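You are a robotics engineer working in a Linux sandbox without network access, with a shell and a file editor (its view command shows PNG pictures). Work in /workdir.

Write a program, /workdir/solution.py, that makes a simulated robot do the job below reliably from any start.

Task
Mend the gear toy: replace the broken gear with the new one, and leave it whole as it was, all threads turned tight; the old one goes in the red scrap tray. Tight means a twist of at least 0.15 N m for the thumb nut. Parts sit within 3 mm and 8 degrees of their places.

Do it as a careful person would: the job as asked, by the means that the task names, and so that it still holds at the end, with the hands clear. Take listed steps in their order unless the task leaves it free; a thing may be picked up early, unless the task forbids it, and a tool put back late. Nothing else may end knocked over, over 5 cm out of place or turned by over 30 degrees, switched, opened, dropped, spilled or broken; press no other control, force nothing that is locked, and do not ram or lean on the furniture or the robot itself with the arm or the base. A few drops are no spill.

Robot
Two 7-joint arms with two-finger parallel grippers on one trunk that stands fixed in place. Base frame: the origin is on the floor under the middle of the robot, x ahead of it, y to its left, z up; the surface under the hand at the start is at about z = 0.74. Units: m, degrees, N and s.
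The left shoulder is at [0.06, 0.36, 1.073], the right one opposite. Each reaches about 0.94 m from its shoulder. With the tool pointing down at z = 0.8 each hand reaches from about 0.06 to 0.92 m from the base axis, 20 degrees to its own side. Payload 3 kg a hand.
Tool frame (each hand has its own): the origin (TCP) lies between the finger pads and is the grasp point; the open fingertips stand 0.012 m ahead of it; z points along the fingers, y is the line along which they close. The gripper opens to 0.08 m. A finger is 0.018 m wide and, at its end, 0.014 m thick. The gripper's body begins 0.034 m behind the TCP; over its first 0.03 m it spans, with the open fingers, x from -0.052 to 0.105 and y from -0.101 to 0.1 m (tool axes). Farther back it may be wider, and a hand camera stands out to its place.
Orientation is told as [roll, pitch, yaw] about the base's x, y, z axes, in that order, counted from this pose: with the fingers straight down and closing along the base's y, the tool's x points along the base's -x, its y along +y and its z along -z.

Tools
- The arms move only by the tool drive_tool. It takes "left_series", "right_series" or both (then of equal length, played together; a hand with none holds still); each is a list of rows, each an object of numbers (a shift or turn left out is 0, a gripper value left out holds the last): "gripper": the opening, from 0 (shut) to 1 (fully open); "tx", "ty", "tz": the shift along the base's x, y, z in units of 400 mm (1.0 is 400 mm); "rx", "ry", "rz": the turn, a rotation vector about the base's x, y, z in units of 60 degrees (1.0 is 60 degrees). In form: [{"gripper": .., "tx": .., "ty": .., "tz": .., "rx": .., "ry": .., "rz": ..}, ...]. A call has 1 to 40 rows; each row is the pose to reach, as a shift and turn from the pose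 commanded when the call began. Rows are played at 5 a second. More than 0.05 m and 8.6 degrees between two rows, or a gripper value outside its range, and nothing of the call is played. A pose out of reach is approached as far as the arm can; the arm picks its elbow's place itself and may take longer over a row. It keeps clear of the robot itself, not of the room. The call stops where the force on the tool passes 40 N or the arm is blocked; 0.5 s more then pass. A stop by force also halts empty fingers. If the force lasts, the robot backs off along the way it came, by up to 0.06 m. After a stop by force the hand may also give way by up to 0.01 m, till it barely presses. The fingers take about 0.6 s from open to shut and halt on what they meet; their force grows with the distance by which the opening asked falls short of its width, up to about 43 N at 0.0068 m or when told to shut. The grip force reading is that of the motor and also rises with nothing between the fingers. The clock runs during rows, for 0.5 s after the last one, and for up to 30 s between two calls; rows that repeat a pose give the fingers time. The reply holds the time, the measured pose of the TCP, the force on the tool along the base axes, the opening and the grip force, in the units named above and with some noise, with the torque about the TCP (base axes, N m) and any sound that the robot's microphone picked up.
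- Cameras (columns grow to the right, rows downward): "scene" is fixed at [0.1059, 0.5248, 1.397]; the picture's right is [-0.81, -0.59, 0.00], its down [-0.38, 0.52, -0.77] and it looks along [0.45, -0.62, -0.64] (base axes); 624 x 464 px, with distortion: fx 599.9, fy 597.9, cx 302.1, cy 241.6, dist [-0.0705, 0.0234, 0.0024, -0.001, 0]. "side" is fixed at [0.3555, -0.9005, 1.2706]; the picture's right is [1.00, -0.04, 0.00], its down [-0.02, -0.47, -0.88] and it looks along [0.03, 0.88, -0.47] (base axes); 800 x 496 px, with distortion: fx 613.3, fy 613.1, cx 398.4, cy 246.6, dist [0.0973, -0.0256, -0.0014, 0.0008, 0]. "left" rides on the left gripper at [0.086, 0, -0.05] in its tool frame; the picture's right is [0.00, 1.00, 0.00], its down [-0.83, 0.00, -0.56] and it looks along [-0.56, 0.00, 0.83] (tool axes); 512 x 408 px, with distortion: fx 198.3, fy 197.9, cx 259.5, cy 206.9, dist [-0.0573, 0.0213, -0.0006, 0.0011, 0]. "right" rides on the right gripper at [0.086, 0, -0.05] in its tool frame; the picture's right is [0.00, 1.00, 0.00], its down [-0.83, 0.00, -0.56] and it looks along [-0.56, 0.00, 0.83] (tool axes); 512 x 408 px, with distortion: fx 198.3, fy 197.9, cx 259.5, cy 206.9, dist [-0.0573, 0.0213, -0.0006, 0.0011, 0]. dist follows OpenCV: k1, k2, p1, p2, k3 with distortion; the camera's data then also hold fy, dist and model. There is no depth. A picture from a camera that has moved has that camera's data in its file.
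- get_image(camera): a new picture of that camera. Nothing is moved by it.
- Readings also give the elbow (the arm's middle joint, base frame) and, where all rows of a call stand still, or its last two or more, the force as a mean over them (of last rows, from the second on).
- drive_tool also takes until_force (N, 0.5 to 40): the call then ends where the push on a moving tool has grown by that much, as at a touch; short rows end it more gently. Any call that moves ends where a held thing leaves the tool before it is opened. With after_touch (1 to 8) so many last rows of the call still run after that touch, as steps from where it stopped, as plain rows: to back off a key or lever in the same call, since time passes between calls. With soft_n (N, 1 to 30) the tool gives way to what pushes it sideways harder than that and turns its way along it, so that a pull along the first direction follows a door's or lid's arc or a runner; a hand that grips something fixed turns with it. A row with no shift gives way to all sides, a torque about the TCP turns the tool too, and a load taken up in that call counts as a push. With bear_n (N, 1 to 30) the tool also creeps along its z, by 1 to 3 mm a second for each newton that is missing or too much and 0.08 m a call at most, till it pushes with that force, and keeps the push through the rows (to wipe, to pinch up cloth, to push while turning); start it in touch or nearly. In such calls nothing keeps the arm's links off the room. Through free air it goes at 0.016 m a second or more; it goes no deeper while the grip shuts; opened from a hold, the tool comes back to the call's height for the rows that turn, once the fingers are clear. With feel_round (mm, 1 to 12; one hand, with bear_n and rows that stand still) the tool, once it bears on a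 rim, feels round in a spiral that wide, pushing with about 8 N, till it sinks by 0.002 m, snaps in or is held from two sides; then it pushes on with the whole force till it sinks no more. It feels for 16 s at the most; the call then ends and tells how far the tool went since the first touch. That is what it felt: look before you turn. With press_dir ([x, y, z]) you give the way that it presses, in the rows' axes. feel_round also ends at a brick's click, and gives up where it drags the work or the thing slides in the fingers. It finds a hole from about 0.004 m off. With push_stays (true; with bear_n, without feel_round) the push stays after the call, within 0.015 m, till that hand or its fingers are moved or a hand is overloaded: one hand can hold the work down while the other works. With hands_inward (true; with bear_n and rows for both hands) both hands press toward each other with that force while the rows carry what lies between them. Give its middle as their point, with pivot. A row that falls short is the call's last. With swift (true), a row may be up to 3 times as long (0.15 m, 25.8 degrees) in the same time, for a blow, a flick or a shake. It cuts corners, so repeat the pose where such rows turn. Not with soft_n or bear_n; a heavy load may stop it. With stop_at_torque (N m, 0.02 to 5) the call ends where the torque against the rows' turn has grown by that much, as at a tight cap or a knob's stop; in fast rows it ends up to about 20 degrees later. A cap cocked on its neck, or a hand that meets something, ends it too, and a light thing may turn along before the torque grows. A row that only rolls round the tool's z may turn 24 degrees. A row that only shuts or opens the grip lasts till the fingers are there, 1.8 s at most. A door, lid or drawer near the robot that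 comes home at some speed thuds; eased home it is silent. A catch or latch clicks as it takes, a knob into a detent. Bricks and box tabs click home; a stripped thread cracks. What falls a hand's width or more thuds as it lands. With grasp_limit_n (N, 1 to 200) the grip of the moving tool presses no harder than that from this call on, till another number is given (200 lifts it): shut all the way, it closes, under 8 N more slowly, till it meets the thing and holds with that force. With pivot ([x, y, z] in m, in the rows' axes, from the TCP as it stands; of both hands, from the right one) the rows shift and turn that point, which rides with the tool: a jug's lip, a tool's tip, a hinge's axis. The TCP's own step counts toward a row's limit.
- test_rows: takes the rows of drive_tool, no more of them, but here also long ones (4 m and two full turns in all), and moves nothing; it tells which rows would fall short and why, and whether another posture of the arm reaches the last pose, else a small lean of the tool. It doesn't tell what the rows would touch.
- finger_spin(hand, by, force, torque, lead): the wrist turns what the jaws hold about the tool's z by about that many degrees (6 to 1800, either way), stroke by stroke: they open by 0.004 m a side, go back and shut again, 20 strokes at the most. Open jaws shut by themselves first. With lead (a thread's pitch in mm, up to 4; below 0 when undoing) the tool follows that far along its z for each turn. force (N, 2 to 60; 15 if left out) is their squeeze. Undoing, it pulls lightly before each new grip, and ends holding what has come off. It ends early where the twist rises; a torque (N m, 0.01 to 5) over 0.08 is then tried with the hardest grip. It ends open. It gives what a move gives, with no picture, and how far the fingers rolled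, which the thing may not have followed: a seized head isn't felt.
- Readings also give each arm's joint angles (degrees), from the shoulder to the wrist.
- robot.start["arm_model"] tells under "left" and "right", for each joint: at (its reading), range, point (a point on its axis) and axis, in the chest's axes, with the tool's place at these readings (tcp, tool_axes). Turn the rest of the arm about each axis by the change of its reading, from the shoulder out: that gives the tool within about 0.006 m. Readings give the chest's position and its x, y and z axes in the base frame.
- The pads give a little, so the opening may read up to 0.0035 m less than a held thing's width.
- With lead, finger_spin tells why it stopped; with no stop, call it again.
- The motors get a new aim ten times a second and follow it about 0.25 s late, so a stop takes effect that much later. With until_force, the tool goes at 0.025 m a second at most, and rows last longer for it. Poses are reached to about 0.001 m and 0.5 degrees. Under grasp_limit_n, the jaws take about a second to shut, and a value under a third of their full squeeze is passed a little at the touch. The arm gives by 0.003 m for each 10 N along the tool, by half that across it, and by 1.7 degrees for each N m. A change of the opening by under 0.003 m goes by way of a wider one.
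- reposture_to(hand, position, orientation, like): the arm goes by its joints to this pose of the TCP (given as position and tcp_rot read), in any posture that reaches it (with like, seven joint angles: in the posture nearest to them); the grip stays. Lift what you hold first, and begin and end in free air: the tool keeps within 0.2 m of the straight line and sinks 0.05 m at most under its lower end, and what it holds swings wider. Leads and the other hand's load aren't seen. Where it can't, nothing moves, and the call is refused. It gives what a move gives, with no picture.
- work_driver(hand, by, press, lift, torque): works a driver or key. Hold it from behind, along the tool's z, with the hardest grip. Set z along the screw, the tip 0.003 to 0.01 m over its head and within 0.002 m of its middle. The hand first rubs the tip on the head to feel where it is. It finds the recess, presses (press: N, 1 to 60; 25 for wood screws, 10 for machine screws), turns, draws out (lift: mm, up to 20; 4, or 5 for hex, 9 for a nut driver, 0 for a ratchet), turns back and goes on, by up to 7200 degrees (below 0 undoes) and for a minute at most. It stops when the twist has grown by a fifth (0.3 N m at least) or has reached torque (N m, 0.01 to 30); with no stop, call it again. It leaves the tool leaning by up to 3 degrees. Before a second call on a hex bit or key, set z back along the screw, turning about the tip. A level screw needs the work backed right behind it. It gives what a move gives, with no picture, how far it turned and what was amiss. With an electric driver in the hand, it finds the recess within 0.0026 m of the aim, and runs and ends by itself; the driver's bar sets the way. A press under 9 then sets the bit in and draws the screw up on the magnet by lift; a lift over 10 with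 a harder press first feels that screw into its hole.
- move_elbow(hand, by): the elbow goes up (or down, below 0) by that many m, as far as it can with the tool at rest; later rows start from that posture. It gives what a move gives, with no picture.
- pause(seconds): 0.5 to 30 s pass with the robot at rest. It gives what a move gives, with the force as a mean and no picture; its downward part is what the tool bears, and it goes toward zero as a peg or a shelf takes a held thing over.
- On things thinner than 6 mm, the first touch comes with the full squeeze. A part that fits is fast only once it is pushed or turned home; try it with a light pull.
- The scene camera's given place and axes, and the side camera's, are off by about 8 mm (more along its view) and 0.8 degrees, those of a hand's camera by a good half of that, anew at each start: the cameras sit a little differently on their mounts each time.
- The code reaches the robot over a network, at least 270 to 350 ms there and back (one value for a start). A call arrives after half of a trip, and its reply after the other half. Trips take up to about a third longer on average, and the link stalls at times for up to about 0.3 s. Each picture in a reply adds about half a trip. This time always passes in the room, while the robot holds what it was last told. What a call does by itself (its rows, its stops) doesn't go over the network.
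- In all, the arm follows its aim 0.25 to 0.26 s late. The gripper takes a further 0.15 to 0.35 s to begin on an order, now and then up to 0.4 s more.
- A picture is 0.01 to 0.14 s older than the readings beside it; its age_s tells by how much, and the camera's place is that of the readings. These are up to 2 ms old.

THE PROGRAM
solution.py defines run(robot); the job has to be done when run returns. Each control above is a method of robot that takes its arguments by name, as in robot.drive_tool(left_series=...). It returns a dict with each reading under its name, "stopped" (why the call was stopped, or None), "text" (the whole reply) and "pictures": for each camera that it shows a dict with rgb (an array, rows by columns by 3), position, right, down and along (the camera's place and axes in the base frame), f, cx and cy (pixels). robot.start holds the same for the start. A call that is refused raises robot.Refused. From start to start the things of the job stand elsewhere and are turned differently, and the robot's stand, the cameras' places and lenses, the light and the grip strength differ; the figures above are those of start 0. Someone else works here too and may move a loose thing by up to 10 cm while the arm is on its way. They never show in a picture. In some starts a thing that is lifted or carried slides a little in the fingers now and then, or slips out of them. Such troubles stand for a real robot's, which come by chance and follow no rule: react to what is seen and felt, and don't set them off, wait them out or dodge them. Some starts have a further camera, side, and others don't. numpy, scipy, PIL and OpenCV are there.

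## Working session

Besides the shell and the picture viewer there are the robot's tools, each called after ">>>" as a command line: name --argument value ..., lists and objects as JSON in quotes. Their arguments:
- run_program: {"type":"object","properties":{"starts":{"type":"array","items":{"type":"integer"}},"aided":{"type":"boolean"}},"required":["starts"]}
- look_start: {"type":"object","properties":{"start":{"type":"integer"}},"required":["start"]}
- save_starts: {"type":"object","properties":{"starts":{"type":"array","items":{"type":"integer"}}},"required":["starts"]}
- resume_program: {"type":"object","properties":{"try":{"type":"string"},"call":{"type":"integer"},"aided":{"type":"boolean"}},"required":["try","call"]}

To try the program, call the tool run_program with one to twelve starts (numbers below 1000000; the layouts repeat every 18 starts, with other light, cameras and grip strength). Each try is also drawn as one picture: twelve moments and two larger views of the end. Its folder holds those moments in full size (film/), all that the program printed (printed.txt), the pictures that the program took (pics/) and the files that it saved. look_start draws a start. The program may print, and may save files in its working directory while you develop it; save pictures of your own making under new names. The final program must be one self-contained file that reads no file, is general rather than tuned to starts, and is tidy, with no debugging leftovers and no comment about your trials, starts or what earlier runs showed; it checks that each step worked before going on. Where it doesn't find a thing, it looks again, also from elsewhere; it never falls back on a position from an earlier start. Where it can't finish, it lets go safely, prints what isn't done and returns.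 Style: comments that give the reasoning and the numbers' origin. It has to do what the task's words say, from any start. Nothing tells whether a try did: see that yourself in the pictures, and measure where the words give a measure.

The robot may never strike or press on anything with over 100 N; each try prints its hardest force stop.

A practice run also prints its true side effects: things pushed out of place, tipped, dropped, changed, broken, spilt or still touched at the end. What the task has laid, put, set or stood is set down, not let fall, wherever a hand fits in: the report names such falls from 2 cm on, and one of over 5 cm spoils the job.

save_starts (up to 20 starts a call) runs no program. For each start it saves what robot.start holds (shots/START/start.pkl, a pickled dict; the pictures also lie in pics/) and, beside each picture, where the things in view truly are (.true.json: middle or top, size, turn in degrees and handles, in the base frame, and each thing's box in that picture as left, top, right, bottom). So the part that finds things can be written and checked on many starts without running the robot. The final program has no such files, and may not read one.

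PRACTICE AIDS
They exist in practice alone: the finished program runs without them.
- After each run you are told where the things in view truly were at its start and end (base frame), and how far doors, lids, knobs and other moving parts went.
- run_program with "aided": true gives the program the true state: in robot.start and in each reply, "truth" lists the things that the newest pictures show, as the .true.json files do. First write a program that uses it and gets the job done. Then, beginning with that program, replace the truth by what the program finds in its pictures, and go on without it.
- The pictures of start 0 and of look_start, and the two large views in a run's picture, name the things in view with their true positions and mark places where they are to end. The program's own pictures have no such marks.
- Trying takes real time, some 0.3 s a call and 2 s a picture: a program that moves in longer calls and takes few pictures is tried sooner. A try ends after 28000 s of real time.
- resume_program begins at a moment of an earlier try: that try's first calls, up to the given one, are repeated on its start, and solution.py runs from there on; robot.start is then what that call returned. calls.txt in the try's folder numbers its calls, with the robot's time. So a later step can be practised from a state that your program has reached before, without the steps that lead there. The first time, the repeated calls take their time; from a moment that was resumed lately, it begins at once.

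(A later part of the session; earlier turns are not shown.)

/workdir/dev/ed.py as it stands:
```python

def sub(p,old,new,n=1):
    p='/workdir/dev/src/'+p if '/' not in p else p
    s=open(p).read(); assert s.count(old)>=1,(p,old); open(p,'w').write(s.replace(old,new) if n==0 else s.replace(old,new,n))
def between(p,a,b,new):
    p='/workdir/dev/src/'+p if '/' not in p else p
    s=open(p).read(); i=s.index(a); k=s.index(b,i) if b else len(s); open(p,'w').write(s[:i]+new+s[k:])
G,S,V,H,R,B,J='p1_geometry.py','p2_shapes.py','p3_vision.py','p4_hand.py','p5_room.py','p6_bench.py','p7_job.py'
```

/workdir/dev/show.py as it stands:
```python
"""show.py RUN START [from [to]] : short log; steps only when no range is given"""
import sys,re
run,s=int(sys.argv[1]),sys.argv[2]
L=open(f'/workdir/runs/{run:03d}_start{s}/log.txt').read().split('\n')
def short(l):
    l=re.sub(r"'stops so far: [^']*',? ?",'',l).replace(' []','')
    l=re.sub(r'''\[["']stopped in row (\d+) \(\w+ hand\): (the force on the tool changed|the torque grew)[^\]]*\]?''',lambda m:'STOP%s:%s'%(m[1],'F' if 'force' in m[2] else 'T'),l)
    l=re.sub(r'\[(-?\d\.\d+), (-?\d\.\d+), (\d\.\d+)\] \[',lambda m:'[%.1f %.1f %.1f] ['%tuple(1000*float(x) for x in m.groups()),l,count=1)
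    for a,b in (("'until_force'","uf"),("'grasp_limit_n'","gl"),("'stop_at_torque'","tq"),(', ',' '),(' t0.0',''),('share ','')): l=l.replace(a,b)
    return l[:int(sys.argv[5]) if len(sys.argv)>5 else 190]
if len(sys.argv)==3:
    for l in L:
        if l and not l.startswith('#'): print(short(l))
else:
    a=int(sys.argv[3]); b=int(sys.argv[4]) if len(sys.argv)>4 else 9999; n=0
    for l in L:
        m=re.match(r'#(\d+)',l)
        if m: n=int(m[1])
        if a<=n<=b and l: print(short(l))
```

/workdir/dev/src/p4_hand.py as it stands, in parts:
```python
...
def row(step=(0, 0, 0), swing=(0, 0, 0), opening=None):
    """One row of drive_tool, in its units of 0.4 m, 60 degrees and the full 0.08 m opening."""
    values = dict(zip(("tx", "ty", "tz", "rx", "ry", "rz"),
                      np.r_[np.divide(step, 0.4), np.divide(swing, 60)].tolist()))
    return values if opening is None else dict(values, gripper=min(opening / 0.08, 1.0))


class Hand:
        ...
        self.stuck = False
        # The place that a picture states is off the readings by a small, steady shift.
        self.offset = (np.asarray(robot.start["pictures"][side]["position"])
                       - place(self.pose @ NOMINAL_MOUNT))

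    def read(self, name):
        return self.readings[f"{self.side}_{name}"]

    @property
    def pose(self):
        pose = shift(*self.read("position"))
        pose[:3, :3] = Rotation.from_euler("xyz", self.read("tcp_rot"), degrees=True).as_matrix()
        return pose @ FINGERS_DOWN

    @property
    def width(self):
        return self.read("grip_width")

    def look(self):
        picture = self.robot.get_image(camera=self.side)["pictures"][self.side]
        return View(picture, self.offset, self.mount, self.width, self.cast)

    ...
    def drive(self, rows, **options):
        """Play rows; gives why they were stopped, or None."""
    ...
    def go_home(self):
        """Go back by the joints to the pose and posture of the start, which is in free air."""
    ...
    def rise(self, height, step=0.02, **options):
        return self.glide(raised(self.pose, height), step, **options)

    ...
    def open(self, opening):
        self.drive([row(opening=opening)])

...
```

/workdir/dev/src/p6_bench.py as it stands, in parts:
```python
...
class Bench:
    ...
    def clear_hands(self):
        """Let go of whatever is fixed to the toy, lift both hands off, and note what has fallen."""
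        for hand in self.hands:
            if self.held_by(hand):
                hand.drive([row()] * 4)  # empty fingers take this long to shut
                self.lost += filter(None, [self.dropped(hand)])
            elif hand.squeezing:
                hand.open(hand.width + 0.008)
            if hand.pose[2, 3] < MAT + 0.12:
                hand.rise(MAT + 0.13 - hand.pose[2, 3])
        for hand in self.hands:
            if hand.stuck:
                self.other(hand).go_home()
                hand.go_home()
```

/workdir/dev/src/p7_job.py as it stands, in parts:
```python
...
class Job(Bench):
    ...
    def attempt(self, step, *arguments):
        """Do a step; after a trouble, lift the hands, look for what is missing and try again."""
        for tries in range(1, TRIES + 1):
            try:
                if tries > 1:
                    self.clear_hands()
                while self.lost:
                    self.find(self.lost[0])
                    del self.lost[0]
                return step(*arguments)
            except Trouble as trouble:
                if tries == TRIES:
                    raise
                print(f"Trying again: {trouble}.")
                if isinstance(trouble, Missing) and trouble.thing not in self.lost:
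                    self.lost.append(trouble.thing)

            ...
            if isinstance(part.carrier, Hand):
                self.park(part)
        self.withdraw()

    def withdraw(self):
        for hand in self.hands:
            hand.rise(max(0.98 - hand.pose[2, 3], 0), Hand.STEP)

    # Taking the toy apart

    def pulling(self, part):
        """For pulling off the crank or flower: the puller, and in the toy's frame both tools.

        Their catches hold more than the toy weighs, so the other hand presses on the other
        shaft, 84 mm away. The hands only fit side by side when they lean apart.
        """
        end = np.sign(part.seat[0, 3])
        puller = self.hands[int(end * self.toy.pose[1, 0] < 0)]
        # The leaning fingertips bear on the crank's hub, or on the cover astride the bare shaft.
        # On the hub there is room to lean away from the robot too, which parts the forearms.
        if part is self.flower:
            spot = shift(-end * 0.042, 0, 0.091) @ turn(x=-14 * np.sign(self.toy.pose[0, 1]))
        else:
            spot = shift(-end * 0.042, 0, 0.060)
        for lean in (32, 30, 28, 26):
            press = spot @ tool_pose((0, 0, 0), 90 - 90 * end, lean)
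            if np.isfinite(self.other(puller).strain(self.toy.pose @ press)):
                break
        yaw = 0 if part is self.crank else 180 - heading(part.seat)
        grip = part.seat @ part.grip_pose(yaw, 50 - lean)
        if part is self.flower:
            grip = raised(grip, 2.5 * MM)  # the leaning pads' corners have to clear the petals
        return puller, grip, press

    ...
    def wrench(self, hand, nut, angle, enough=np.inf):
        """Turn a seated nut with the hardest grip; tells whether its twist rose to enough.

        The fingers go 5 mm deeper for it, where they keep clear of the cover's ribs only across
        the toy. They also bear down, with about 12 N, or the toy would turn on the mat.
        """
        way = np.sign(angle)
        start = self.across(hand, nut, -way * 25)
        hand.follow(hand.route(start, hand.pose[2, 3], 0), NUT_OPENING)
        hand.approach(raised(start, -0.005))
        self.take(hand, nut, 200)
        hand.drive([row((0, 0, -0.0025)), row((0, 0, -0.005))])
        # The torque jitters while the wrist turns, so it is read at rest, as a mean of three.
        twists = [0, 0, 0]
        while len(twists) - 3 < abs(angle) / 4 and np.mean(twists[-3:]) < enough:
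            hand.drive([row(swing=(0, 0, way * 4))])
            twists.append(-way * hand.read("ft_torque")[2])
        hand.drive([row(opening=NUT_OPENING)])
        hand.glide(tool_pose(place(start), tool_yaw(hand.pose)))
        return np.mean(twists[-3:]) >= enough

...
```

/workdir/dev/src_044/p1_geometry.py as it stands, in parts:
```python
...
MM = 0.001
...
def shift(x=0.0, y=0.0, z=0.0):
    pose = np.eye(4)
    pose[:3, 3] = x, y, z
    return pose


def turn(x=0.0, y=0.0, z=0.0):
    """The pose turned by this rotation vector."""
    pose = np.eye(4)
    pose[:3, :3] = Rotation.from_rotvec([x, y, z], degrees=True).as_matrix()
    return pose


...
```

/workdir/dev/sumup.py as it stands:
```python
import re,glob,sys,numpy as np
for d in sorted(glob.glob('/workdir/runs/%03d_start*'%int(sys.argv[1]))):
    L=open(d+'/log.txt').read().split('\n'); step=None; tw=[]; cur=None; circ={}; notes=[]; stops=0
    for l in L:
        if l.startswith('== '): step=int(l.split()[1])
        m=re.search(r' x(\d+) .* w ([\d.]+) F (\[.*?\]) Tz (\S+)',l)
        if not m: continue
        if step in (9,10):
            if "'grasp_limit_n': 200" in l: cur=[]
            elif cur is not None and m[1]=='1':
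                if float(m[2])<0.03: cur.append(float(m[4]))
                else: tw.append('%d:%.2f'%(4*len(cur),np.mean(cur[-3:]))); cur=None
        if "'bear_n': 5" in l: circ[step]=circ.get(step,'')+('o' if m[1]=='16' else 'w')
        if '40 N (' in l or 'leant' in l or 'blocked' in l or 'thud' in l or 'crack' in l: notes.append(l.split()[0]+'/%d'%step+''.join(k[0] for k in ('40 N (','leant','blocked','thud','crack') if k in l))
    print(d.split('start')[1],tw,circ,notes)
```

```bash
cd /workdir; cat > /tmp/e.py <<'EOF'
exec(open('/workdir/dev/ed.py').read())
sub(J,"shift(-end * 0.042, 0, 0.091) @ turn(x=-14 *","shift(-end * 0.042, 0, 0.092) @ turn(x=-20 *")
sub(J,"hand.drive([row((0, 0, -0.0025)), row((0, 0, -0.005))])","hand.drive([row((0, 0, -1.25 * MM * k)) for k in (1, 2, 3, 4)])")
sub(J,"with about 12 N, or","with about 15 N, or")
sub(J,"""                    self.clear_hands()
                while self.lost:""","""                    self.clear_hands()
                self.unwind()
                while self.lost:""")
between(J,"    def withdraw(self):","    # Taking the toy apart","")
between(B,"        for hand in self.hands:\n            if hand.stuck:",None,'''
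    def withdraw(self):
        """Lift both hands well above everything on the mat."""
        for hand in self.hands:
            hand.rise(max(0.98 - hand.pose[2, 3], 0), Hand.STEP)

    def unwind(self):
        """Give the arms their first posture back if one of them has got into a bad one."""
        if any(hand.wound_up for hand in self.hands):
            self.withdraw()
            for hand in sorted(self.hands, key=lambda hand: hand.wound_up):
                hand.go_home()
''')
sub(H,"    def look(self):",'''    @property
    def wound_up(self):
        """Picking its own posture, the arm may drift to its first joint's stop at 164 degrees."""
        return self.stuck or abs(self.read("joint angles")[0]) > 110

    def look(self):''')
EOF
python3 /tmp/e.py; tail -28 dev/src/p6_bench.py; python3 dev/build.py dev
```

```text
        if np.isinf(cost):
            raise Trouble(f"there is no room for the {part.name}")
        self.travel(hand, raised(pose @ inverse(part.local), 0.02))
        self.check_hold(hand, hand.look())
        self.set_down(hand, part, pose)

    def clear_hands(self):
        """Let go of whatever is fixed to the toy, lift both hands off, and note what has fallen."""
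        for hand in self.hands:
            if self.held_by(hand):
                hand.drive([row()] * 4)  # empty fingers take this long to shut
                self.lost += filter(None, [self.dropped(hand)])
            elif hand.squeezing:
                hand.open(hand.width + 0.008)
            if hand.pose[2, 3] < MAT + 0.12:
                hand.rise(MAT + 0.13 - hand.pose[2, 3])

    def withdraw(self):
        """Lift both hands well above everything on the mat."""
        for hand in self.hands:
            hand.rise(max(0.98 - hand.pose[2, 3], 0), Hand.STEP)

    def unwind(self):
        """Give the arms their first posture back if one of them has got into a bad one."""
        if any(hand.wound_up for hand in self.hands):
            self.withdraw()
            for hand in sorted(self.hands, key=lambda hand: hand.wound_up):
                hand.go_home()
2015 lines
```

>>> run_program --starts '[108,109,112,114,115,118,119,120,122,123,124,125]' --aided true

```text
start 108: the program ran to its end; ended at 958 s after 415 calls; force stops 0; side effects: none; picture: runs/046_start108/film.png
truly, at the start (base frame, m): gear toy base middle [0.394, -0.068, 0.777], turned -114.0 degrees; crank gear middle [0.411, -0.029, 0.788], turned -99.0 degrees; flower gear middle [0.377, -0.106, 0.788], turned -99.0 degrees; new gear middle [0.584, -0.402, 0.758], turned -8.0 degrees; gear cover middle [0.394, -0.068, 0.795], turned -114.0 degrees; thumb nut middle [0.428, 0.009, 0.801], turned -114.0 degrees; thumb nut middle [0.359, -0.144, 0.801], turned -114.0 degrees; crank middle [0.409, -0.04, 0.819], turned -99.0 degrees; flower wheel middle [0.376, -0.108, 0.816], turned -99.0 degrees; broken gear middle [0.397, -0.069, 0.778], turned -114.0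 degrees; scrap top [0.489, 0.126, 0.753], turned -89.0 degrees; red scrap tray middle [0.489, 0.126, 0.761], turned -89.0 degrees; gear toy leaflet middle [0.744, 0.001, 0.873], turned -79.0 degrees; repair board middle [0.415, -0.145, 0.744], turned -89.0 degrees; tennis ball middle [0.577, 0.412, 0.777], turned 65.0 degrees; white odds dish middle [0.577, 0.412, 0.751], turned -114.0 degrees
truly, at the end (base frame, m): gear toy base middle [0.395, -0.067, 0.777], turned -114.0 degrees; crank gear middle [0.412, -0.029, 0.788], turned -100.0 degrees; flower gear middle [0.377, -0.106, 0.788], turned -99.0 degrees; new gear middle [0.394, -0.067, 0.778], turned 65.0 degrees; gear cover middle [0.395, -0.067, 0.795], turned -114.0 degrees; thumb nut middle [0.429, 0.01, 0.801], turned -103.0 degrees; thumb nut middle [0.36, -0.144, 0.801], turned -52.0 degrees; crank middle [0.41, -0.039, 0.819], turned -99.0 degrees; flower wheel middle [0.377, -0.108, 0.816], turned -99.0 degrees; broken gear middle [0.492, 0.127, 0.763], turned -119.0 degrees; scrap top [0.49, 0.126, 0.753], turned -89.0 degrees; repair board middle [0.415, -0.145, 0.744], turned -89.0 degrees; red scrap tray middle [0.49, 0.126, 0.761], turned -89.0 degrees; gear toy leaflet middle [0.744, 0.001, 0.873], turned -79.0 degrees
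DONE 958.0 real 1577 cpu 58 mem 246

start 109: the program ran to its end; ended at 1023 s after 455 calls; force stops 0; side effects: none; picture: runs/046_start109/film.png
truly, at the start (base frame, m): gear toy base middle [0.578, -0.124, 0.777], turned -123.0 degrees; crank gear middle [0.601, -0.088, 0.788], turned -108.0 degrees; flower gear middle [0.556, -0.159, 0.788], turned -108.0 degrees; new gear middle [0.673, -0.373, 0.759], turned -139.0 degrees; gear cover middle [0.578, -0.124, 0.795], turned -123.0 degrees; thumb nut middle [0.624, -0.053, 0.801], turned -123.0 degrees; thumb nut middle [0.533, -0.194, 0.801], turned -123.0 degrees; crank middle [0.598, -0.099, 0.819], turned -108.0 degrees; flower wheel middle [0.555, -0.161, 0.816], turned -108.0 degrees; broken gear middle [0.581, -0.125, 0.778], turned -123.0 degrees; scrap top [0.695, 0.162, 0.753], turned -89.0 degrees; red scrap tray middle [0.695, 0.162, 0.761], turned -89.0 degrees; repair board middle [0.618, -0.109, 0.744], turned -89.0 degrees; tennis ball middle [0.676, 0.407, 0.777], turned 58.0 degrees; white odds dish middle [0.676, 0.407, 0.751], turned -121.0 degrees
truly, at the end (base frame, m): gear toy base middle [0.583, -0.122, 0.777], turned -123.0 degrees; crank gear middle [0.606, -0.086, 0.788], turned -97.0 degrees; flower gear middle [0.56, -0.157, 0.788], turned -97.0 degrees; new gear middle [0.583, -0.122, 0.778], turned -174.0 degrees; gear cover middle [0.583, -0.121, 0.795], turned -123.0 degrees; thumb nut middle [0.628, -0.051, 0.801], turned -144.0 degrees; thumb nut middle [0.538, -0.193, 0.801], turned -170.0 degrees; crank middle [0.604, -0.097, 0.819], turned -100.0 degrees; flower wheel middle [0.56, -0.159, 0.816], turned -100.0 degrees; broken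 gear middle [0.687, 0.168, 0.763], turned -179.0 degrees; scrap top [0.696, 0.162, 0.753], turned -89.0 degrees; repair board middle [0.619, -0.109, 0.744], turned -89.0 degrees; tennis ball middle [0.676, 0.407, 0.777], turned 58.0 degrees; white odds dish middle [0.676, 0.407, 0.751], turned -121.0 degrees; red scrap tray middle [0.696, 0.162, 0.761], turned -89.0 degrees; gear toy leaflet middle [0.928, -0.127, 0.873], turned -86.0 degrees
Trying again: the cover has been moved.
DONE 1023.0 real 1710 cpu 47 mem 246

start 112: the program ran to its end; ended at 947 s after 432 calls; force stops 0; side effects: none; picture: runs/046_start112/film.png
truly, at the start (base frame, m): gear toy base middle [0.454, -0.054, 0.777], turned -65.0 degrees; crank gear middle [0.436, -0.016, 0.788], turned -50.0 degrees; flower gear middle [0.472, -0.092, 0.788], turned -50.0 degrees; new gear middle [0.397, -0.243, 0.759], turned 35.0 degrees; gear cover middle [0.454, -0.054, 0.795], turned -65.0 degrees; thumb nut middle [0.419, 0.022, 0.801], turned -65.0 degrees; thumb nut middle [0.49, -0.13, 0.801], turned -65.0 degrees; crank middle [0.443, -0.024, 0.819], turned -50.0 degrees; flower wheel middle [0.473, -0.094, 0.816], turned -50.0 degrees; broken gear middle [0.457, -0.053, 0.778], turned -65.0 degrees; scrap top [0.49, 0.168, 0.753], turned -90.0 degrees; red scrap tray middle [0.49, 0.168, 0.761], turned -90.0 degrees; sample pot plant middle [0.874, -0.44, 0.851], turned -90.0 degrees; tennis ball middle [0.637, 0.424, 0.777], turned 97.0 degrees; gear toy leaflet middle [0.785, 0.013, 0.873], turned -83.0 degrees; white odds dish middle [0.637, 0.424, 0.751], turned -82.0 degrees
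truly, at the end (base frame, m): gear toy base middle [0.456, -0.054, 0.777], turned -64.0 degrees; crank gear middle [0.438, -0.016, 0.788], turned -50.0 degrees; flower gear middle [0.474, -0.092, 0.788], turned -48.0 degrees; new gear middle [0.456, -0.054, 0.778], turned 26.0 degrees; gear cover middle [0.456, -0.053, 0.795], turned -64.0 degrees; thumb nut middle [0.42, 0.022, 0.801], turned 100.0 degrees; thumb nut middle [0.492, -0.13, 0.801], turned -180.0 degrees; crank middle [0.445, -0.024, 0.819], turned -49.0 degrees; flower wheel middle [0.475, -0.093, 0.816], turned -49.0 degrees; broken gear middle [0.496, 0.171, 0.763], turned -60.0 degrees; scrap top [0.49, 0.168, 0.753], turned -90.0 degrees; repair board middle [0.412, -0.102, 0.744], turned -90.0 degrees; tennis ball middle [0.637, 0.424, 0.777], turned 97.0 degrees; white odds dish middle [0.637, 0.424, 0.751], turned -82.0 degrees; red scrap tray middle [0.49, 0.168, 0.761], turned -90.0 degrees; gear toy leaflet middle [0.785, 0.013, 0.873], turned -83.0 degrees
DONE 947.1 real 1601 cpu 45 mem 246

start 114: the program ran to its end; ended at 940 s after 410 calls; force stops 0; side effects: none; picture: runs/046_start114/film.png
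truly, at the start (base frame, m): gear toy base middle [0.38, -0.002, 0.777], turned -85.0 degrees; crank gear middle [0.376, 0.04, 0.788], turned -70.0 degrees; flower gear middle [0.384, -0.043, 0.788], turned -70.0 degrees; new gear middle [0.417, -0.183, 0.759], turned 124.0 degrees; gear cover middle [0.38, -0.002, 0.795], turned -85.0 degrees; thumb nut middle [0.372, 0.082, 0.801], turned -85.0 degrees; thumb nut middle [0.388, -0.085, 0.801], turned -85.0 degrees; crank middle [0.38, 0.03, 0.819], turned -70.0 degrees; flower wheel middle [0.385, -0.045, 0.816], turned -70.0 degrees; broken gear middle [0.383, -0.001, 0.778], turned -85.0 degrees; scrap top [0.533, 0.125, 0.753], turned 90.0 degrees; red scrap tray middle [0.533, 0.125, 0.761], turned 90.0 degrees; gear toy leaflet middle [0.747, 0.068, 0.873], turned -89.0 degrees; repair board middle [0.41, 0.003, 0.744], turned -90.0 degrees; sample pot plant middle [0.874, -0.34, 0.851], turned -90.0 degrees; tennis ball middle [0.569, 0.516, 0.777], turned 104.0 degrees
truly, at the end (base frame, m): gear toy base middle [0.38, 0.001, 0.777], turned -85.0 degrees; crank gear middle [0.376, 0.043, 0.788], turned -70.0 degrees; flower gear middle [0.384, -0.041, 0.788], turned -72.0 degrees; new gear middle [0.38, 0.002, 0.778], turned 140.0 degrees; gear cover middle [0.38, 0.001, 0.795], turned -85.0 degrees; thumb nut middle [0.372, 0.085, 0.801], turned -3.0 degrees; thumb nut middle [0.388, -0.082, 0.801], turned 79.0 degrees; crank middle [0.38, 0.033, 0.819], turned -69.0 degrees; flower wheel middle [0.385, -0.042, 0.816], turned -70.0 degrees; broken gear middle [0.535, 0.124, 0.763], turned -90.0 degrees; scrap top [0.533, 0.125, 0.753], turned 90.0 degrees; repair board middle [0.411, 0.003,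 0.744], turned -90.0 degrees; tennis ball middle [0.569, 0.516, 0.777], turned 104.0 degrees; white odds dish middle [0.569, 0.516, 0.751], turned -75.0 degrees; red scrap tray middle [0.533, 0.125, 0.761], turned 90.0 degrees; gear toy leaflet middle [0.747, 0.068, 0.873], turned -89.0 degrees
DONE 940.2 real 1636 cpu 49 mem 243

start 115: the program ran to its end; ended at 528 s after 218 calls; force stops 0; side effects: none; picture: runs/046_start115/film.png
truly, at the start (base frame, m): gear toy base middle [0.394, -0.071, 0.777], turned -74.0 degrees; crank gear middle [0.383, -0.031, 0.788], turned -59.0 degrees; flower gear middle [0.405, -0.112, 0.788], turned -59.0 degrees; new gear middle [0.543, -0.175, 0.759], turned -69.0 degrees; gear cover middle [0.394, -0.071, 0.795], turned -74.0 degrees; thumb nut middle [0.371, 0.01, 0.801], turned -74.0 degrees; thumb nut middle [0.417, -0.152, 0.801], turned -74.0 degrees; crank middle [0.388, -0.04, 0.819], turned -59.0 degrees; flower wheel middle [0.406, -0.113, 0.816], turned -59.0 degrees; broken gear middle [0.397, -0.07, 0.778], turned -74.0 degrees; scrap top [0.478, 0.192, 0.753], turned -89.0 degrees; red scrap tray middle [0.478, 0.192, 0.761], turned -89.0 degrees; gear toy leaflet middle [0.746, 0.038, 0.873], turned -105.0 degrees; repair board middle [0.404, -0.08, 0.744], turned -89.0 degrees; tennis ball middle [0.593, 0.441, 0.777], turned 86.0 degrees
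truly, at the end (base frame, m): gear toy base middle [0.395, -0.073, 0.777], turned -74.0 degrees; crank gear middle [0.384, -0.032, 0.788], turned -60.0 degrees; flower gear middle [0.407, -0.113, 0.788], turned -59.0 degrees; new gear middle [0.543, -0.175, 0.759], turned -69.0 degrees; gear cover middle [0.395, -0.073, 0.795], turned -74.0 degrees; thumb nut middle [0.538, -0.263, 0.756], turned -7.0 degrees; thumb nut middle [0.475, -0.25, 0.756], turned -24.0 degrees; crank middle [0.436, 0.303, 0.771], turned -104.0 degrees; flower wheel middle [0.363, 0.247, 0.768], turned -45.0 degrees; broken gear middle [0.398, -0.072, 0.778], turned -74.0 degrees; scrap top [0.478, 0.192, 0.753], turned -89.0 degrees; white odds dish middle [0.593, 0.441, 0.751], turned -93.0 degrees; repair board middle [0.404, -0.08, 0.744], turned -89.0 degrees; red scrap tray middle [0.478, 0.192, 0.761], turned -89.0 degrees; gear toy leaflet middle [0.746, 0.038, 0.873], turned -105.0 degrees; sample pot plant middle [0.874, -0.39, 0.851], turned -90.0 degrees
Trying again: the new gear is nowhere to be seen.
Trying again: the cover can't be taken to a free place.
Trying again: the cover can't be taken to a free place.
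Trying again: the cover can't be taken to a free place.
Trying again: the cover can't be taken to a free place.
Trying again: the cover can't be taken to a free place.
Trying again: the cover can't be taken to a free place.
Trying again: the cover can't be taken to a free place.
GAVE UP at 5 lift off the cover the cover can't be taken to a free place

start 118: the program ran to its end; ended at 972 s after 443 calls; force stops 0; side effects: none; picture: runs/046_start118/film.png
truly, at the start (base frame, m): gear toy base middle [0.428, -0.066, 0.777], turned -142.0 degrees; crank gear middle [0.461, -0.04, 0.788], turned -127.0 degrees; flower gear middle [0.395, -0.091, 0.788], turned -127.0 degrees; new gear middle [0.496, -0.321, 0.759], turned -10.0 degrees; gear cover middle [0.428, -0.066, 0.795], turned -142.0 degrees; thumb nut middle [0.494, -0.014, 0.801], turned -142.0 degrees; thumb nut middle [0.361, -0.117, 0.801], turned -142.0 degrees; crank middle [0.455, -0.048, 0.819], turned -127.0 degrees; flower wheel middle [0.393, -0.093, 0.816], turned -127.0 degrees; broken gear middle [0.43, -0.068, 0.778], turned -142.0 degrees; scrap top [0.539, 0.229, 0.753], turned -90.0 degrees; gear toy leaflet middle [0.735, 0.039, 0.873], turned -91.0 degrees; red scrap tray middle [0.539, 0.229, 0.761], turned -90.0 degrees; repair board middle [0.457, -0.041, 0.744], turned -90.0 degrees; tennis ball middle [0.628, 0.482, 0.777], turned 79.0 degrees; sample pot plant middle [0.924, -0.34, 0.851], turned -90.0 degrees
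truly, at the end (base frame, m): gear toy base middle [0.427, -0.066, 0.777], turned -142.0 degrees; crank gear middle [0.46, -0.04, 0.788], turned -126.0 degrees; flower gear middle [0.394, -0.092, 0.788], turned -127.0 degrees; new gear middle [0.428, -0.066, 0.778], turned 16.0 degrees; gear cover middle [0.427, -0.066, 0.795], turned -142.0 degrees; thumb nut middle [0.493, -0.014, 0.801], turned 164.0 degrees; thumb nut middle [0.361, -0.118, 0.801], turned -39.0 degrees; crank middle [0.455, -0.048, 0.819], turned -124.0 degrees; flower wheel middle [0.393, -0.094, 0.816], turned -126.0 degrees; broken gear middle [0.539, 0.23, 0.763], turned 29.0 degrees; scrap top [0.539, 0.229, 0.753], turned -90.0 degrees; repair board middle [0.457, -0.04, 0.744], turned -90.0 degrees; tennis ball middle [0.628, 0.482, 0.777], turned 79.0 degrees; red scrap tray middle [0.539, 0.229, 0.761], turned -90.0 degrees; white odds dish middle [0.628, 0.482, 0.751], turned -100.0 degrees; gear toy leaflet middle [0.735, 0.039, 0.873], turned -91.0 degrees
Trying again: the right hand met something on its way down.
Trying again: the crank isn't fast.
DONE 971.9 real 1674 cpu 62 mem 246

start 119: the program ran to its end; ended at 444 s after 135 calls; force stops 0; side effects: sp crank is still touched; picture: runs/046_start119/film.png
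truly, at the start (base frame, m): gear toy base middle [0.369, -0.26, 0.777], turned -83.0 degrees; crank gear middle [0.364, -0.218, 0.788], turned -68.0 degrees; flower gear middle [0.374, -0.302, 0.788], turned -68.0 degrees; new gear middle [0.409, -0.061, 0.759], turned 70.0 degrees; gear cover middle [0.369, -0.26, 0.795], turned -83.0 degrees; thumb nut middle [0.359, -0.177, 0.801], turned -83.0 degrees; thumb nut middle [0.379, -0.343, 0.801], turned -83.0 degrees; crank middle [0.368, -0.228, 0.819], turned -68.0 degrees; flower wheel middle [0.375, -0.303, 0.816], turned -68.0 degrees; broken gear middle [0.372, -0.26, 0.778], turned -83.0 degrees; scrap top [0.523, -0.075, 0.753], turned -113.0 degrees; repair board middle [0.415, -0.135, 0.744], turned -92.0 degrees; red scrap tray middle [0.523, -0.075, 0.761], turned -113.0 degrees; gear toy leaflet middle [0.749, -0.126, 0.873], turned -90.0 degrees
truly, at the end (base frame, m): gear toy base middle [0.369, -0.26, 0.777], turned -83.0 degrees; crank gear middle [0.364, -0.218, 0.788], turned -68.0 degrees; flower gear middle [0.374, -0.302, 0.788], turned -68.0 degrees; new gear middle [0.409, -0.061, 0.759], turned 70.0 degrees; gear cover middle [0.369, -0.26, 0.795], turned -83.0 degrees; thumb nut middle [0.359, -0.177, 0.801], turned -83.0 degrees; thumb nut middle [0.379, -0.344, 0.801], turned -83.0 degrees; crank middle [0.299, 0.035, 0.881], turned 141.0 degrees; flower wheel middle [0.488, -0.489, 0.768], turned -69.0 degrees; broken gear middle [0.372, -0.26, 0.778], turned -83.0 degrees; scrap top [0.523, -0.075, 0.753], turned -113.0 degrees; repair board middle [0.415, -0.135, 0.744], turned -92.0 degrees; red scrap tray middle [0.523, -0.075, 0.761], turned -113.0 degrees; gear toy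 leaflet middle [0.749, -0.126, 0.873], turned -90.0 degrees; tennis ball middle [0.462, 0.369, 0.777], turned 94.0 degrees; white odds dish middle [0.462, 0.369, 0.751], turned -85.0 degrees
Trying again: the crank isn't where it was.
Trying again: the crank isn't where it was.
Trying again: there is no room for the crank.
Trying again: there is no room for the crank.
Trying again: there is no room for the crank.
Trying again: there is no room for the crank.
Trying again: there is no room for the crank.
GAVE UP at 2 pull off the crank there is no room for the crank

start 120: the program ran to its end; ended at 992 s after 449 calls; force stops 0; side effects: none; picture: runs/046_start120/film.png
truly, at the start (base frame, m): gear toy base middle [0.496, -0.085, 0.777], turned -102.0 degrees; crank gear middle [0.505, -0.044, 0.788], turned -87.0 degrees; flower gear middle [0.487, -0.126, 0.788], turned -87.0 degrees; new gear middle [0.468, -0.313, 0.759], turned -169.0 degrees; gear cover middle [0.496, -0.085, 0.795], turned -102.0 degrees; thumb nut middle [0.514, -0.003, 0.801], turned -102.0 degrees; thumb nut middle [0.478, -0.167, 0.801], turned -102.0 degrees; crank middle [0.506, -0.054, 0.819], turned -87.0 degrees; flower wheel middle [0.487, -0.128, 0.816], turned -87.0 degrees; broken gear middle [0.499, -0.085, 0.778], turned -102.0 degrees; scrap top [0.47, 0.127, 0.753], turned 178.0 degrees; red scrap tray middle [0.47, 0.127, 0.761], turned 178.0 degrees; repair board middle [0.459, -0.047, 0.744], turned -90.0 degrees; gear toy leaflet middle [0.808, 0.048, 0.873], turned -85.0 degrees; sample pot plant middle [0.924, -0.39, 0.851], turned -90.0 degrees
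truly, at the end (base frame, m): gear toy base middle [0.497, -0.083, 0.777], turned -102.0 degrees; crank gear middle [0.506, -0.042, 0.788], turned -88.0 degrees; flower gear middle [0.488, -0.124, 0.788], turned -87.0 degrees; new gear middle [0.497, -0.083, 0.778], turned -148.0 degrees; gear cover middle [0.496, -0.083, 0.795], turned -102.0 degrees; thumb nut middle [0.514, -0.001, 0.801], turned 81.0 degrees; thumb nut middle [0.479, -0.165, 0.801], turned 143.0 degrees; crank middle [0.507, -0.053, 0.819], turned -86.0 degrees; flower wheel middle [0.488, -0.126, 0.816], turned -86.0 degrees; broken gear middle [0.474, 0.124, 0.763], turned -91.0 degrees; scrap top [0.47, 0.127, 0.753], turned 178.0 degrees; repair board middle [0.459, -0.047, 0.744], turned -90.0 degrees; red scrap tray middle [0.47, 0.127, 0.761], turned 178.0 degrees; tennis ball middle [0.769, 0.387, 0.777], turned 66.0 degrees; gear toy leaflet middle [0.808, 0.048, 0.873], turned -85.0 degrees; white odds dish middle [0.769, 0.387, 0.751], turned -113.0 degrees
Trying again: the new gear has been moved.
DONE 991.9 real 1636 cpu 46 mem 246

start 122: the program ran to its end; ended at 998 s after 445 calls; force stops 0; side effects: none; picture: runs/046_start122/film.png
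truly, at the start (base frame, m): gear toy base middle [0.387, -0.182, 0.777], turned -81.0 degrees; crank gear middle [0.381, -0.14, 0.788], turned -66.0 degrees; flower gear middle [0.394, -0.223, 0.788], turned -66.0 degrees; new gear middle [0.558, -0.459, 0.759], turned 11.0 degrees; gear cover middle [0.387, -0.182, 0.795], turned -81.0 degrees; thumb nut middle [0.374, -0.098, 0.801], turned -81.0 degrees; thumb nut middle [0.4, -0.265, 0.801], turned -81.0 degrees; crank middle [0.385, -0.15, 0.819], turned -66.0 degrees; flower wheel middle [0.394, -0.225, 0.816], turned -66.0 degrees; broken gear middle [0.39, -0.181, 0.778], turned -81.0 degrees; scrap top [0.507, 0.068, 0.753], turned -92.0 degrees; red scrap tray middle [0.507, 0.068, 0.761], turned -92.0 degrees; gear toy leaflet middle [0.778, -0.13, 0.873], turned -100.0 degrees; tennis ball middle [0.552, 0.325, 0.777], turned 84.0 degrees; repair board middle [0.419, -0.2, 0.744], turned -92.0 degrees; white odds dish middle [0.552, 0.325, 0.751], turned -95.0 degrees
truly, at the end (base frame, m): gear toy base middle [0.389, -0.182, 0.777], turned -81.0 degrees; crank gear middle [0.383, -0.141, 0.788], turned -67.0 degrees; flower gear middle [0.396, -0.223, 0.788], turned -66.0 degrees; new gear middle [0.389, -0.182, 0.778], turned -13.0 degrees; gear cover middle [0.39, -0.182, 0.795], turned -81.0 degrees; thumb nut middle [0.376, -0.099, 0.801], turned 82.0 degrees; thumb nut middle [0.402, -0.265, 0.801], turned -126.0 degrees; crank middle [0.387, -0.151, 0.819], turned -68.0 degrees; flower wheel middle [0.396, -0.225, 0.816], turned -67.0 degrees; broken gear middle [0.511, 0.071, 0.763], turned -61.0 degrees; scrap top [0.507, 0.067, 0.753], turned -92.0 degrees; repair board middle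 [0.419, -0.2, 0.744], turned -92.0 degrees; tennis ball middle [0.552, 0.325, 0.777], turned 84.0 degrees; white odds dish middle [0.552, 0.325, 0.751], turned -95.0 degrees; folded red t-shirt middle [0.578, 0.594, 0.77], turned -89.0 degrees; folded red t-shirt middle [0.581, 0.598, 0.75], turned -91.0 degrees
Trying again: something slipped out of the left hand.
DONE 998.1 real 1689 cpu 53 mem 245

start 123: the program ran to its end; ended at 970 s after 414 calls; force stops 0; side effects: none; picture: runs/046_start123/film.png
truly, at the start (base frame, m): gear toy base middle [0.38, -0.089, 0.777], turned -90.0 degrees; crank gear middle [0.38, -0.047, 0.788], turned -75.0 degrees; flower gear middle [0.381, -0.131, 0.788], turned -75.0 degrees; new gear middle [0.494, -0.236, 0.759], turned 116.0 degrees; gear cover middle [0.38, -0.089, 0.795], turned -90.0 degrees; thumb nut middle [0.38, -0.005, 0.801], turned -90.0 degrees; thumb nut middle [0.381, -0.173, 0.801], turned -90.0 degrees; crank middle [0.383, -0.058, 0.819], turned -75.0 degrees; flower wheel middle [0.381, -0.133, 0.816], turned -75.0 degrees; broken gear middle [0.383, -0.089, 0.778], turned -90.0 degrees; scrap top [0.474, 0.161, 0.753], turned -90.0 degrees; gear toy leaflet middle [0.743, 0.01, 0.873], turned -87.0 degrees; red scrap tray middle [0.474, 0.161, 0.761], turned -90.0 degrees; tennis ball middle [0.634, 0.42, 0.777], turned 101.0 degrees; white odds dish middle [0.634, 0.42, 0.751], turned -78.0 degrees; repair board middle [0.396, -0.11, 0.744], turned -90.0 degrees
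truly, at the end (base frame, m): gear toy base middle [0.383, -0.089, 0.777], turned -90.0 degrees; crank gear middle [0.383, -0.047, 0.788], turned -74.0 degrees; flower gear middle [0.383, -0.131, 0.788], turned -74.0 degrees; new gear middle [0.383, -0.088, 0.778], turned 135.0 degrees; gear cover middle [0.383, -0.089, 0.795], turned -90.0 degrees; thumb nut middle [0.382, -0.005, 0.801], turned -43.0 degrees; thumb nut middle [0.383, -0.173, 0.801], turned -100.0 degrees; crank middle [0.386, -0.057, 0.819], turned -74.0 degrees; flower wheel middle [0.383, -0.133, 0.816], turned -74.0 degrees; broken gear middle [0.478, 0.162, 0.763], turned -89.0 degrees; scrap top [0.475, 0.161, 0.753], turned -90.0 degrees; repair board middle [0.396, -0.11, 0.744], turned -90.0 degrees; red scrap tray middle [0.475, 0.161, 0.761], turned -90.0 degrees; gear toy leaflet middle [0.743, 0.01, 0.873], turned -87.0 degrees
DONE 969.9 real 1696 cpu 50 mem 245

start 124: the program ran to its end; ended at 940 s after 420 calls; force stops 0; side effects: none; picture: runs/046_start124/film.png
truly, at the start (base frame, m): gear toy base middle [0.478, 0.022, 0.777], turned -77.0 degrees; crank gear middle [0.469, 0.063, 0.788], turned -62.0 degrees; flower gear middle [0.487, -0.019, 0.788], turned -62.0 degrees; new gear middle [0.488, -0.191, 0.759], turned 45.0 degrees; gear cover middle [0.478, 0.022, 0.795], turned -77.0 degrees; thumb nut middle [0.46, 0.104, 0.801], turned -77.0 degrees; thumb nut middle [0.496, -0.06, 0.801], turned -77.0 degrees; crank middle [0.474, 0.053, 0.819], turned -62.0 degrees; flower wheel middle [0.488, -0.021, 0.816], turned -62.0 degrees; broken gear middle [0.481, 0.023, 0.778], turned -77.0 degrees; scrap top [0.503, 0.238, 0.753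], turned -90.0 degrees; gear toy leaflet middle [0.72, 0.002, 0.873], turned -90.0 degrees; red scrap tray middle [0.503, 0.238, 0.761], turned -90.0 degrees; repair board middle [0.422, -0.031, 0.744], turned -90.0 degrees; tennis ball middle [0.651, 0.465, 0.777], turned 97.0 degrees; sample pot plant middle [0.874, -0.34, 0.851], turned -90.0 degrees
truly, at the end (base frame, m): gear toy base middle [0.48, 0.022, 0.777], turned -77.0 degrees; crank gear middle [0.47, 0.063, 0.788], turned -62.0 degrees; flower gear middle [0.489, -0.019, 0.788], turned -62.0 degrees; new gear middle [0.479, 0.022, 0.778], turned -33.0 degrees; gear cover middle [0.479, 0.022, 0.795], turned -77.0 degrees; thumb nut middle [0.461, 0.104, 0.801], turned -126.0 degrees; thumb nut middle [0.498, -0.06, 0.801], turned 88.0 degrees; crank middle [0.475, 0.054, 0.819], turned -61.0 degrees; flower wheel middle [0.49, -0.021, 0.816], turned -62.0 degrees; broken gear middle [0.507, 0.237, 0.763], turned -91.0 degrees; scrap top [0.503, 0.238, 0.753], turned -90.0 degrees; repair board middle [0.423, -0.031, 0.744], turned -90.0 degrees; gear toy leaflet middle [0.72, 0.002, 0.873], turned -90.0 degrees; red scrap tray middle [0.503, 0.238, 0.761], turned -90.0 degrees
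DONE 939.7 real 1618 cpu 45 mem 246

start 125: the program ran to its end; ended at 1013 s after 446 calls; force stops 0; side effects: none; picture: runs/046_start125/film.png
truly, at the start (base frame, m): gear toy base middle [0.434, -0.109, 0.777], turned -47.0 degrees; crank gear middle [0.406, -0.078, 0.788], turned -32.0 degrees; flower gear middle [0.463, -0.14, 0.788], turned -32.0 degrees; new gear middle [0.479, -0.272, 0.759], turned 138.0 degrees; gear cover middle [0.434, -0.109, 0.795], turned -47.0 degrees; thumb nut middle [0.377, -0.047, 0.801], turned -47.0 degrees; thumb nut middle [0.491, -0.171, 0.801], turned -47.0 degrees; crank middle [0.415, -0.084, 0.819], turned -32.0 degrees; flower wheel middle [0.465, -0.141, 0.816], turned -32.0 degrees; broken gear middle [0.437, -0.107, 0.778], turned -47.0 degrees; scrap top [0.544, 0.205, 0.753], turned -89.0 degrees; repair board middle [0.467, -0.066, 0.744], turned -89.0 degrees; red scrap tray middle [0.544, 0.205, 0.761], turned -89.0 degrees; gear toy leaflet middle [0.782, 0.046, 0.873], turned -92.0 degrees
truly, at the end (base frame, m): gear toy base middle [0.438, -0.112, 0.777], turned -48.0 degrees; crank gear middle [0.409, -0.081, 0.788], turned -24.0 degrees; flower gear middle [0.466, -0.143, 0.788], turned -24.0 degrees; new gear middle [0.438, -0.112, 0.778], turned 172.0 degrees; gear cover middle [0.438, -0.111, 0.795], turned -48.0 degrees; thumb nut middle [0.381, -0.05, 0.801], turned -21.0 degrees; thumb nut middle [0.494, -0.174, 0.801], turned -32.0 degrees; crank middle [0.419, -0.086, 0.819], turned -32.0 degrees; flower wheel middle [0.468, -0.144, 0.816], turned -31.0 degrees; broken gear middle [0.547, 0.208, 0.763], turned -61.0 degrees; scrap top [0.545, 0.205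, 0.753], turned -89.0 degrees; repair board middle [0.467, -0.065, 0.744], turned -89.0 degrees; folded red t-shirt middle [0.628, 0.744, 0.77], turned -89.0 degrees; folded red t-shirt middle [0.631, 0.748, 0.75], turned -91.0 degrees; tennis ball middle [0.744, 0.377, 0.777], turned 93.0 degrees; red scrap tray middle [0.545, 0.205, 0.761], turned -89.0 degrees
Trying again: the new gear has been moved.
DONE 1012.8 real 1701 cpu 50 mem 245
```

```bash
cd /workdir; python3 dev/sumup.py 46; python3 dev/show.py 46 115 | cut -c1-170 | head -40
```

```text
108 ['32:0.27', '40:0.26'] {10: 'o'} []
109 ['36:0.26', '60:0.29'] {7: 'w', 8: 'oo', 9: 'oo', 10: 'o'} []
112 ['36:0.29', '36:0.30'] {8: 'o', 9: 'o'} []
114 ['28:0.27', '28:0.26'] {7: 'o', 10: 'o'} []
115 [] {} []
118 ['36:0.31', '28:0.30'] {7: 'o'} []
119 [] {} []
120 ['40:0.29', '36:0.28'] {7: 'o', 10: 'o'} []
122 ['60:0.29', '56:0.29'] {9: 'o'} []
123 ['28:0.26', '28:0.26'] {10: 'o'} []
124 ['32:0.29', '56:0.28'] {8: 'o', 9: 'o'} []
125 ['48:0.29', '28:0.27'] {7: 'w', 9: 'o'} []
== 0 find the things call 0 real 0 cpu 1
   recognise toy True (391.7 -71.6 749.0 y-74.1)TRUE [0.394 -0.071] y-74.0 t0 z[0.749 0.805]
   mount [0.67 3.19 1.68 0.25 0.03 0.12] (394.5 -71.2 749.0 y-74.2) TRUE [0.394 -0.071] y-74.0 t0 z[0.749 0.805]
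   mount [ 1.22  3.04 -3.65 -0.07  0.22  0.51] (394.1 -71.6 749.0 y-74.3) TRUE [0.394 -0.071] y-74.0 t0 z[0.749 0.805]
   recognise scrap tray True (477.9 196.1 749.0 y91.8)TRUE [0.478 0.192] y-89.0 t0 z[0.749 0.773]
   recognise new gear False 
   recognise new gear False 
   recognise new gear False 
   recognise new gear False 
!! Trying again: the new gear is nowhere to be seen.
   recognise toy True (394.3 -70.7 749.0 y-74.2)TRUE [0.394 -0.071] y-74.0 t0 z[0.749 0.805]
   mount [ 0.93  3.24  1.62  0.28 -0.09  0.17] (394.5 -71.3 749.0 y-74.3) TRUE [0.394 -0.071] y-74.0 t0 z[0.749 0.805]
   mount [ 1.04  3.13 -3.64 -0.02  0.29  0.48] (394.1 -71.4 749.0 y-74.2) TRUE [0.394 -0.071] y-74.0 t0 z[0.749 0.805]
   recognise scrap tray True (477.9 195.3 749.0 y91.8)TRUE [0.478 0.192] y-89.0 t0 z[0.749 0.773]
   lie new gear 0.70 0.69 0.69 0.69 0.69 0.70 0.69 -> 0.78 (543.0 -175.1 749.0 y-1.4) near (542.8 -176.0 749.0 y20.3) TRUE [0.543 -0.175] y-69.0 t0 z[0.749 0.769]
   recognise new gear True (543.0 -175.1 749.0 y-1.4)TRUE [0.543 -0.175] y-69.0 t0 z[0.749 0.769]
== 1 pull off the flower wheel call 60 real 195 cpu 29
   measure toy True 0.67 (394.4 -71.7 749.0 y-74.2) change (0.4 0.2 0.0 y0.0) TRUE [0.394 -0.071] y-74.0 t0 z[0.749 0.805]
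   measure toy True 0.80 (394.5 -71.2 749.0 y-74.4) change (-0.4 0.3 0.0 y-0.2) TRUE [0.394 -0.071] y-74.0 t0 z[0.749 0.805]
   hold flower wheel 0.65 in tool [12.6 -0.3 40. ] was [13.3  0.  40.2] turned [ 0.  -0.6 -0.1] (363.5 251.0 770.1 y-44.3 t0.6) TRUE [0.365 0.249] y-44.0 t1 z[0.769 0.808
   measure flower wheel True 0.83 (362.6 248.0 749.0 y-45.0) change (1.4 0.2 0.0 y-0.2) TRUE [0.363 0.247] y-45.0 t0 z[0.749 0.787]
== 2 pull off the crank call 88 real 310 cpu 31
   measure toy True 0.88 (394.6 -71.4 749.0 y-74.3) change (0.3 0.0 0.0 y0.1) TRUE [0.394 -0.071] y-74.0 t0 z[0.749 0.805]
   measure toy True 0.62 (394.3 -71.4 749.0 y-74.2) change (-0.1 -0.3 0.0 y0.1) TRUE [0.394 -0.071] y-74.0 t0 z[0.749 0.805]
   hold crank 0.60 in tool [ 5.9 -0.  18.8] was [ 6.  0. 19.] turned [0.  0.2 1.3] (437.4 312.0 767.7 y-104.1 t0.3) TRUE [0.434 0.301] y-105.0 t1 z[0.767 0.812]
   measure crank True 0.62 (438.4 312.8 749.0 y-104.6) change (0.6 -0.0 0.0 y-1.3) TRUE [0.436 0.303] y-104.0 t0 z[0.749 0.793]
== 3 unscrew a thumb nut call 115 real 475 cpu 35
   measure toy True 0.80 (395.4 -71.8 749.0 y-74.3) change (0.6 0.9 0.0 y-0.1) TRUE [0.395 -0.072] y-74.0 t0 z[0.749 0.805]
   hold thumb nut 0.75 in tool [ 0.5 -0.  15.6] was [ 0.9  0.  16. ] turned [ 0. -0. -0.] (474.4 -249.7 769.9 y-149.7 t0.3) TRUE [0.474 -0.25] y-23.0 t0 z[0.77 0.784]
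   measure thumb nut True 0.80 (475.4 -249.7 749.0 y-149.8) change (-0.2 0.1 0.0 y-0.0) TRUE [0.475 -0.25] y-24.0 t0 z[0.749 0.763]
== 4 unscrew a thumb nut call 166 real 755 cpu 37
   measure toy True 0.69 (395.1 -72.8 749.0 y-73.8) change (0.9 -0.6 0.0 y0.4) TRUE [0.394 -0.072] y-74.0 t0 z[0.749 0.805]
   hold thumb nut 0.58 in tool [-0.1 -0.  15.1] was [-0.1  0.  15.1] turned [0. 0. 0.] (537.4 -262.9 769.3 y-133.9 t0.3) TRUE [0.538 -0.263] y-7.0 t0 z[0.769 0.784]
   measure thumb nut True 0.50 (537.8 -262.9 749.0 y-133.9) change (-0.4 0.5 0.0 y0.0) TRUE [0.538 -0.263] y-7.0 t0 z[0.749 0.763]
== 5 lift off the cover call 217 real 968 cpu 42
!! Trying again: the cover can't be taken to a free place.
!! Trying again: the cover can't be taken to a free place.
!! Trying again: the cover can't be taken to a free place.
!! Trying again: the cover can't be taken to a free place.
!! Trying again: the cover can't be taken to a free place.
```

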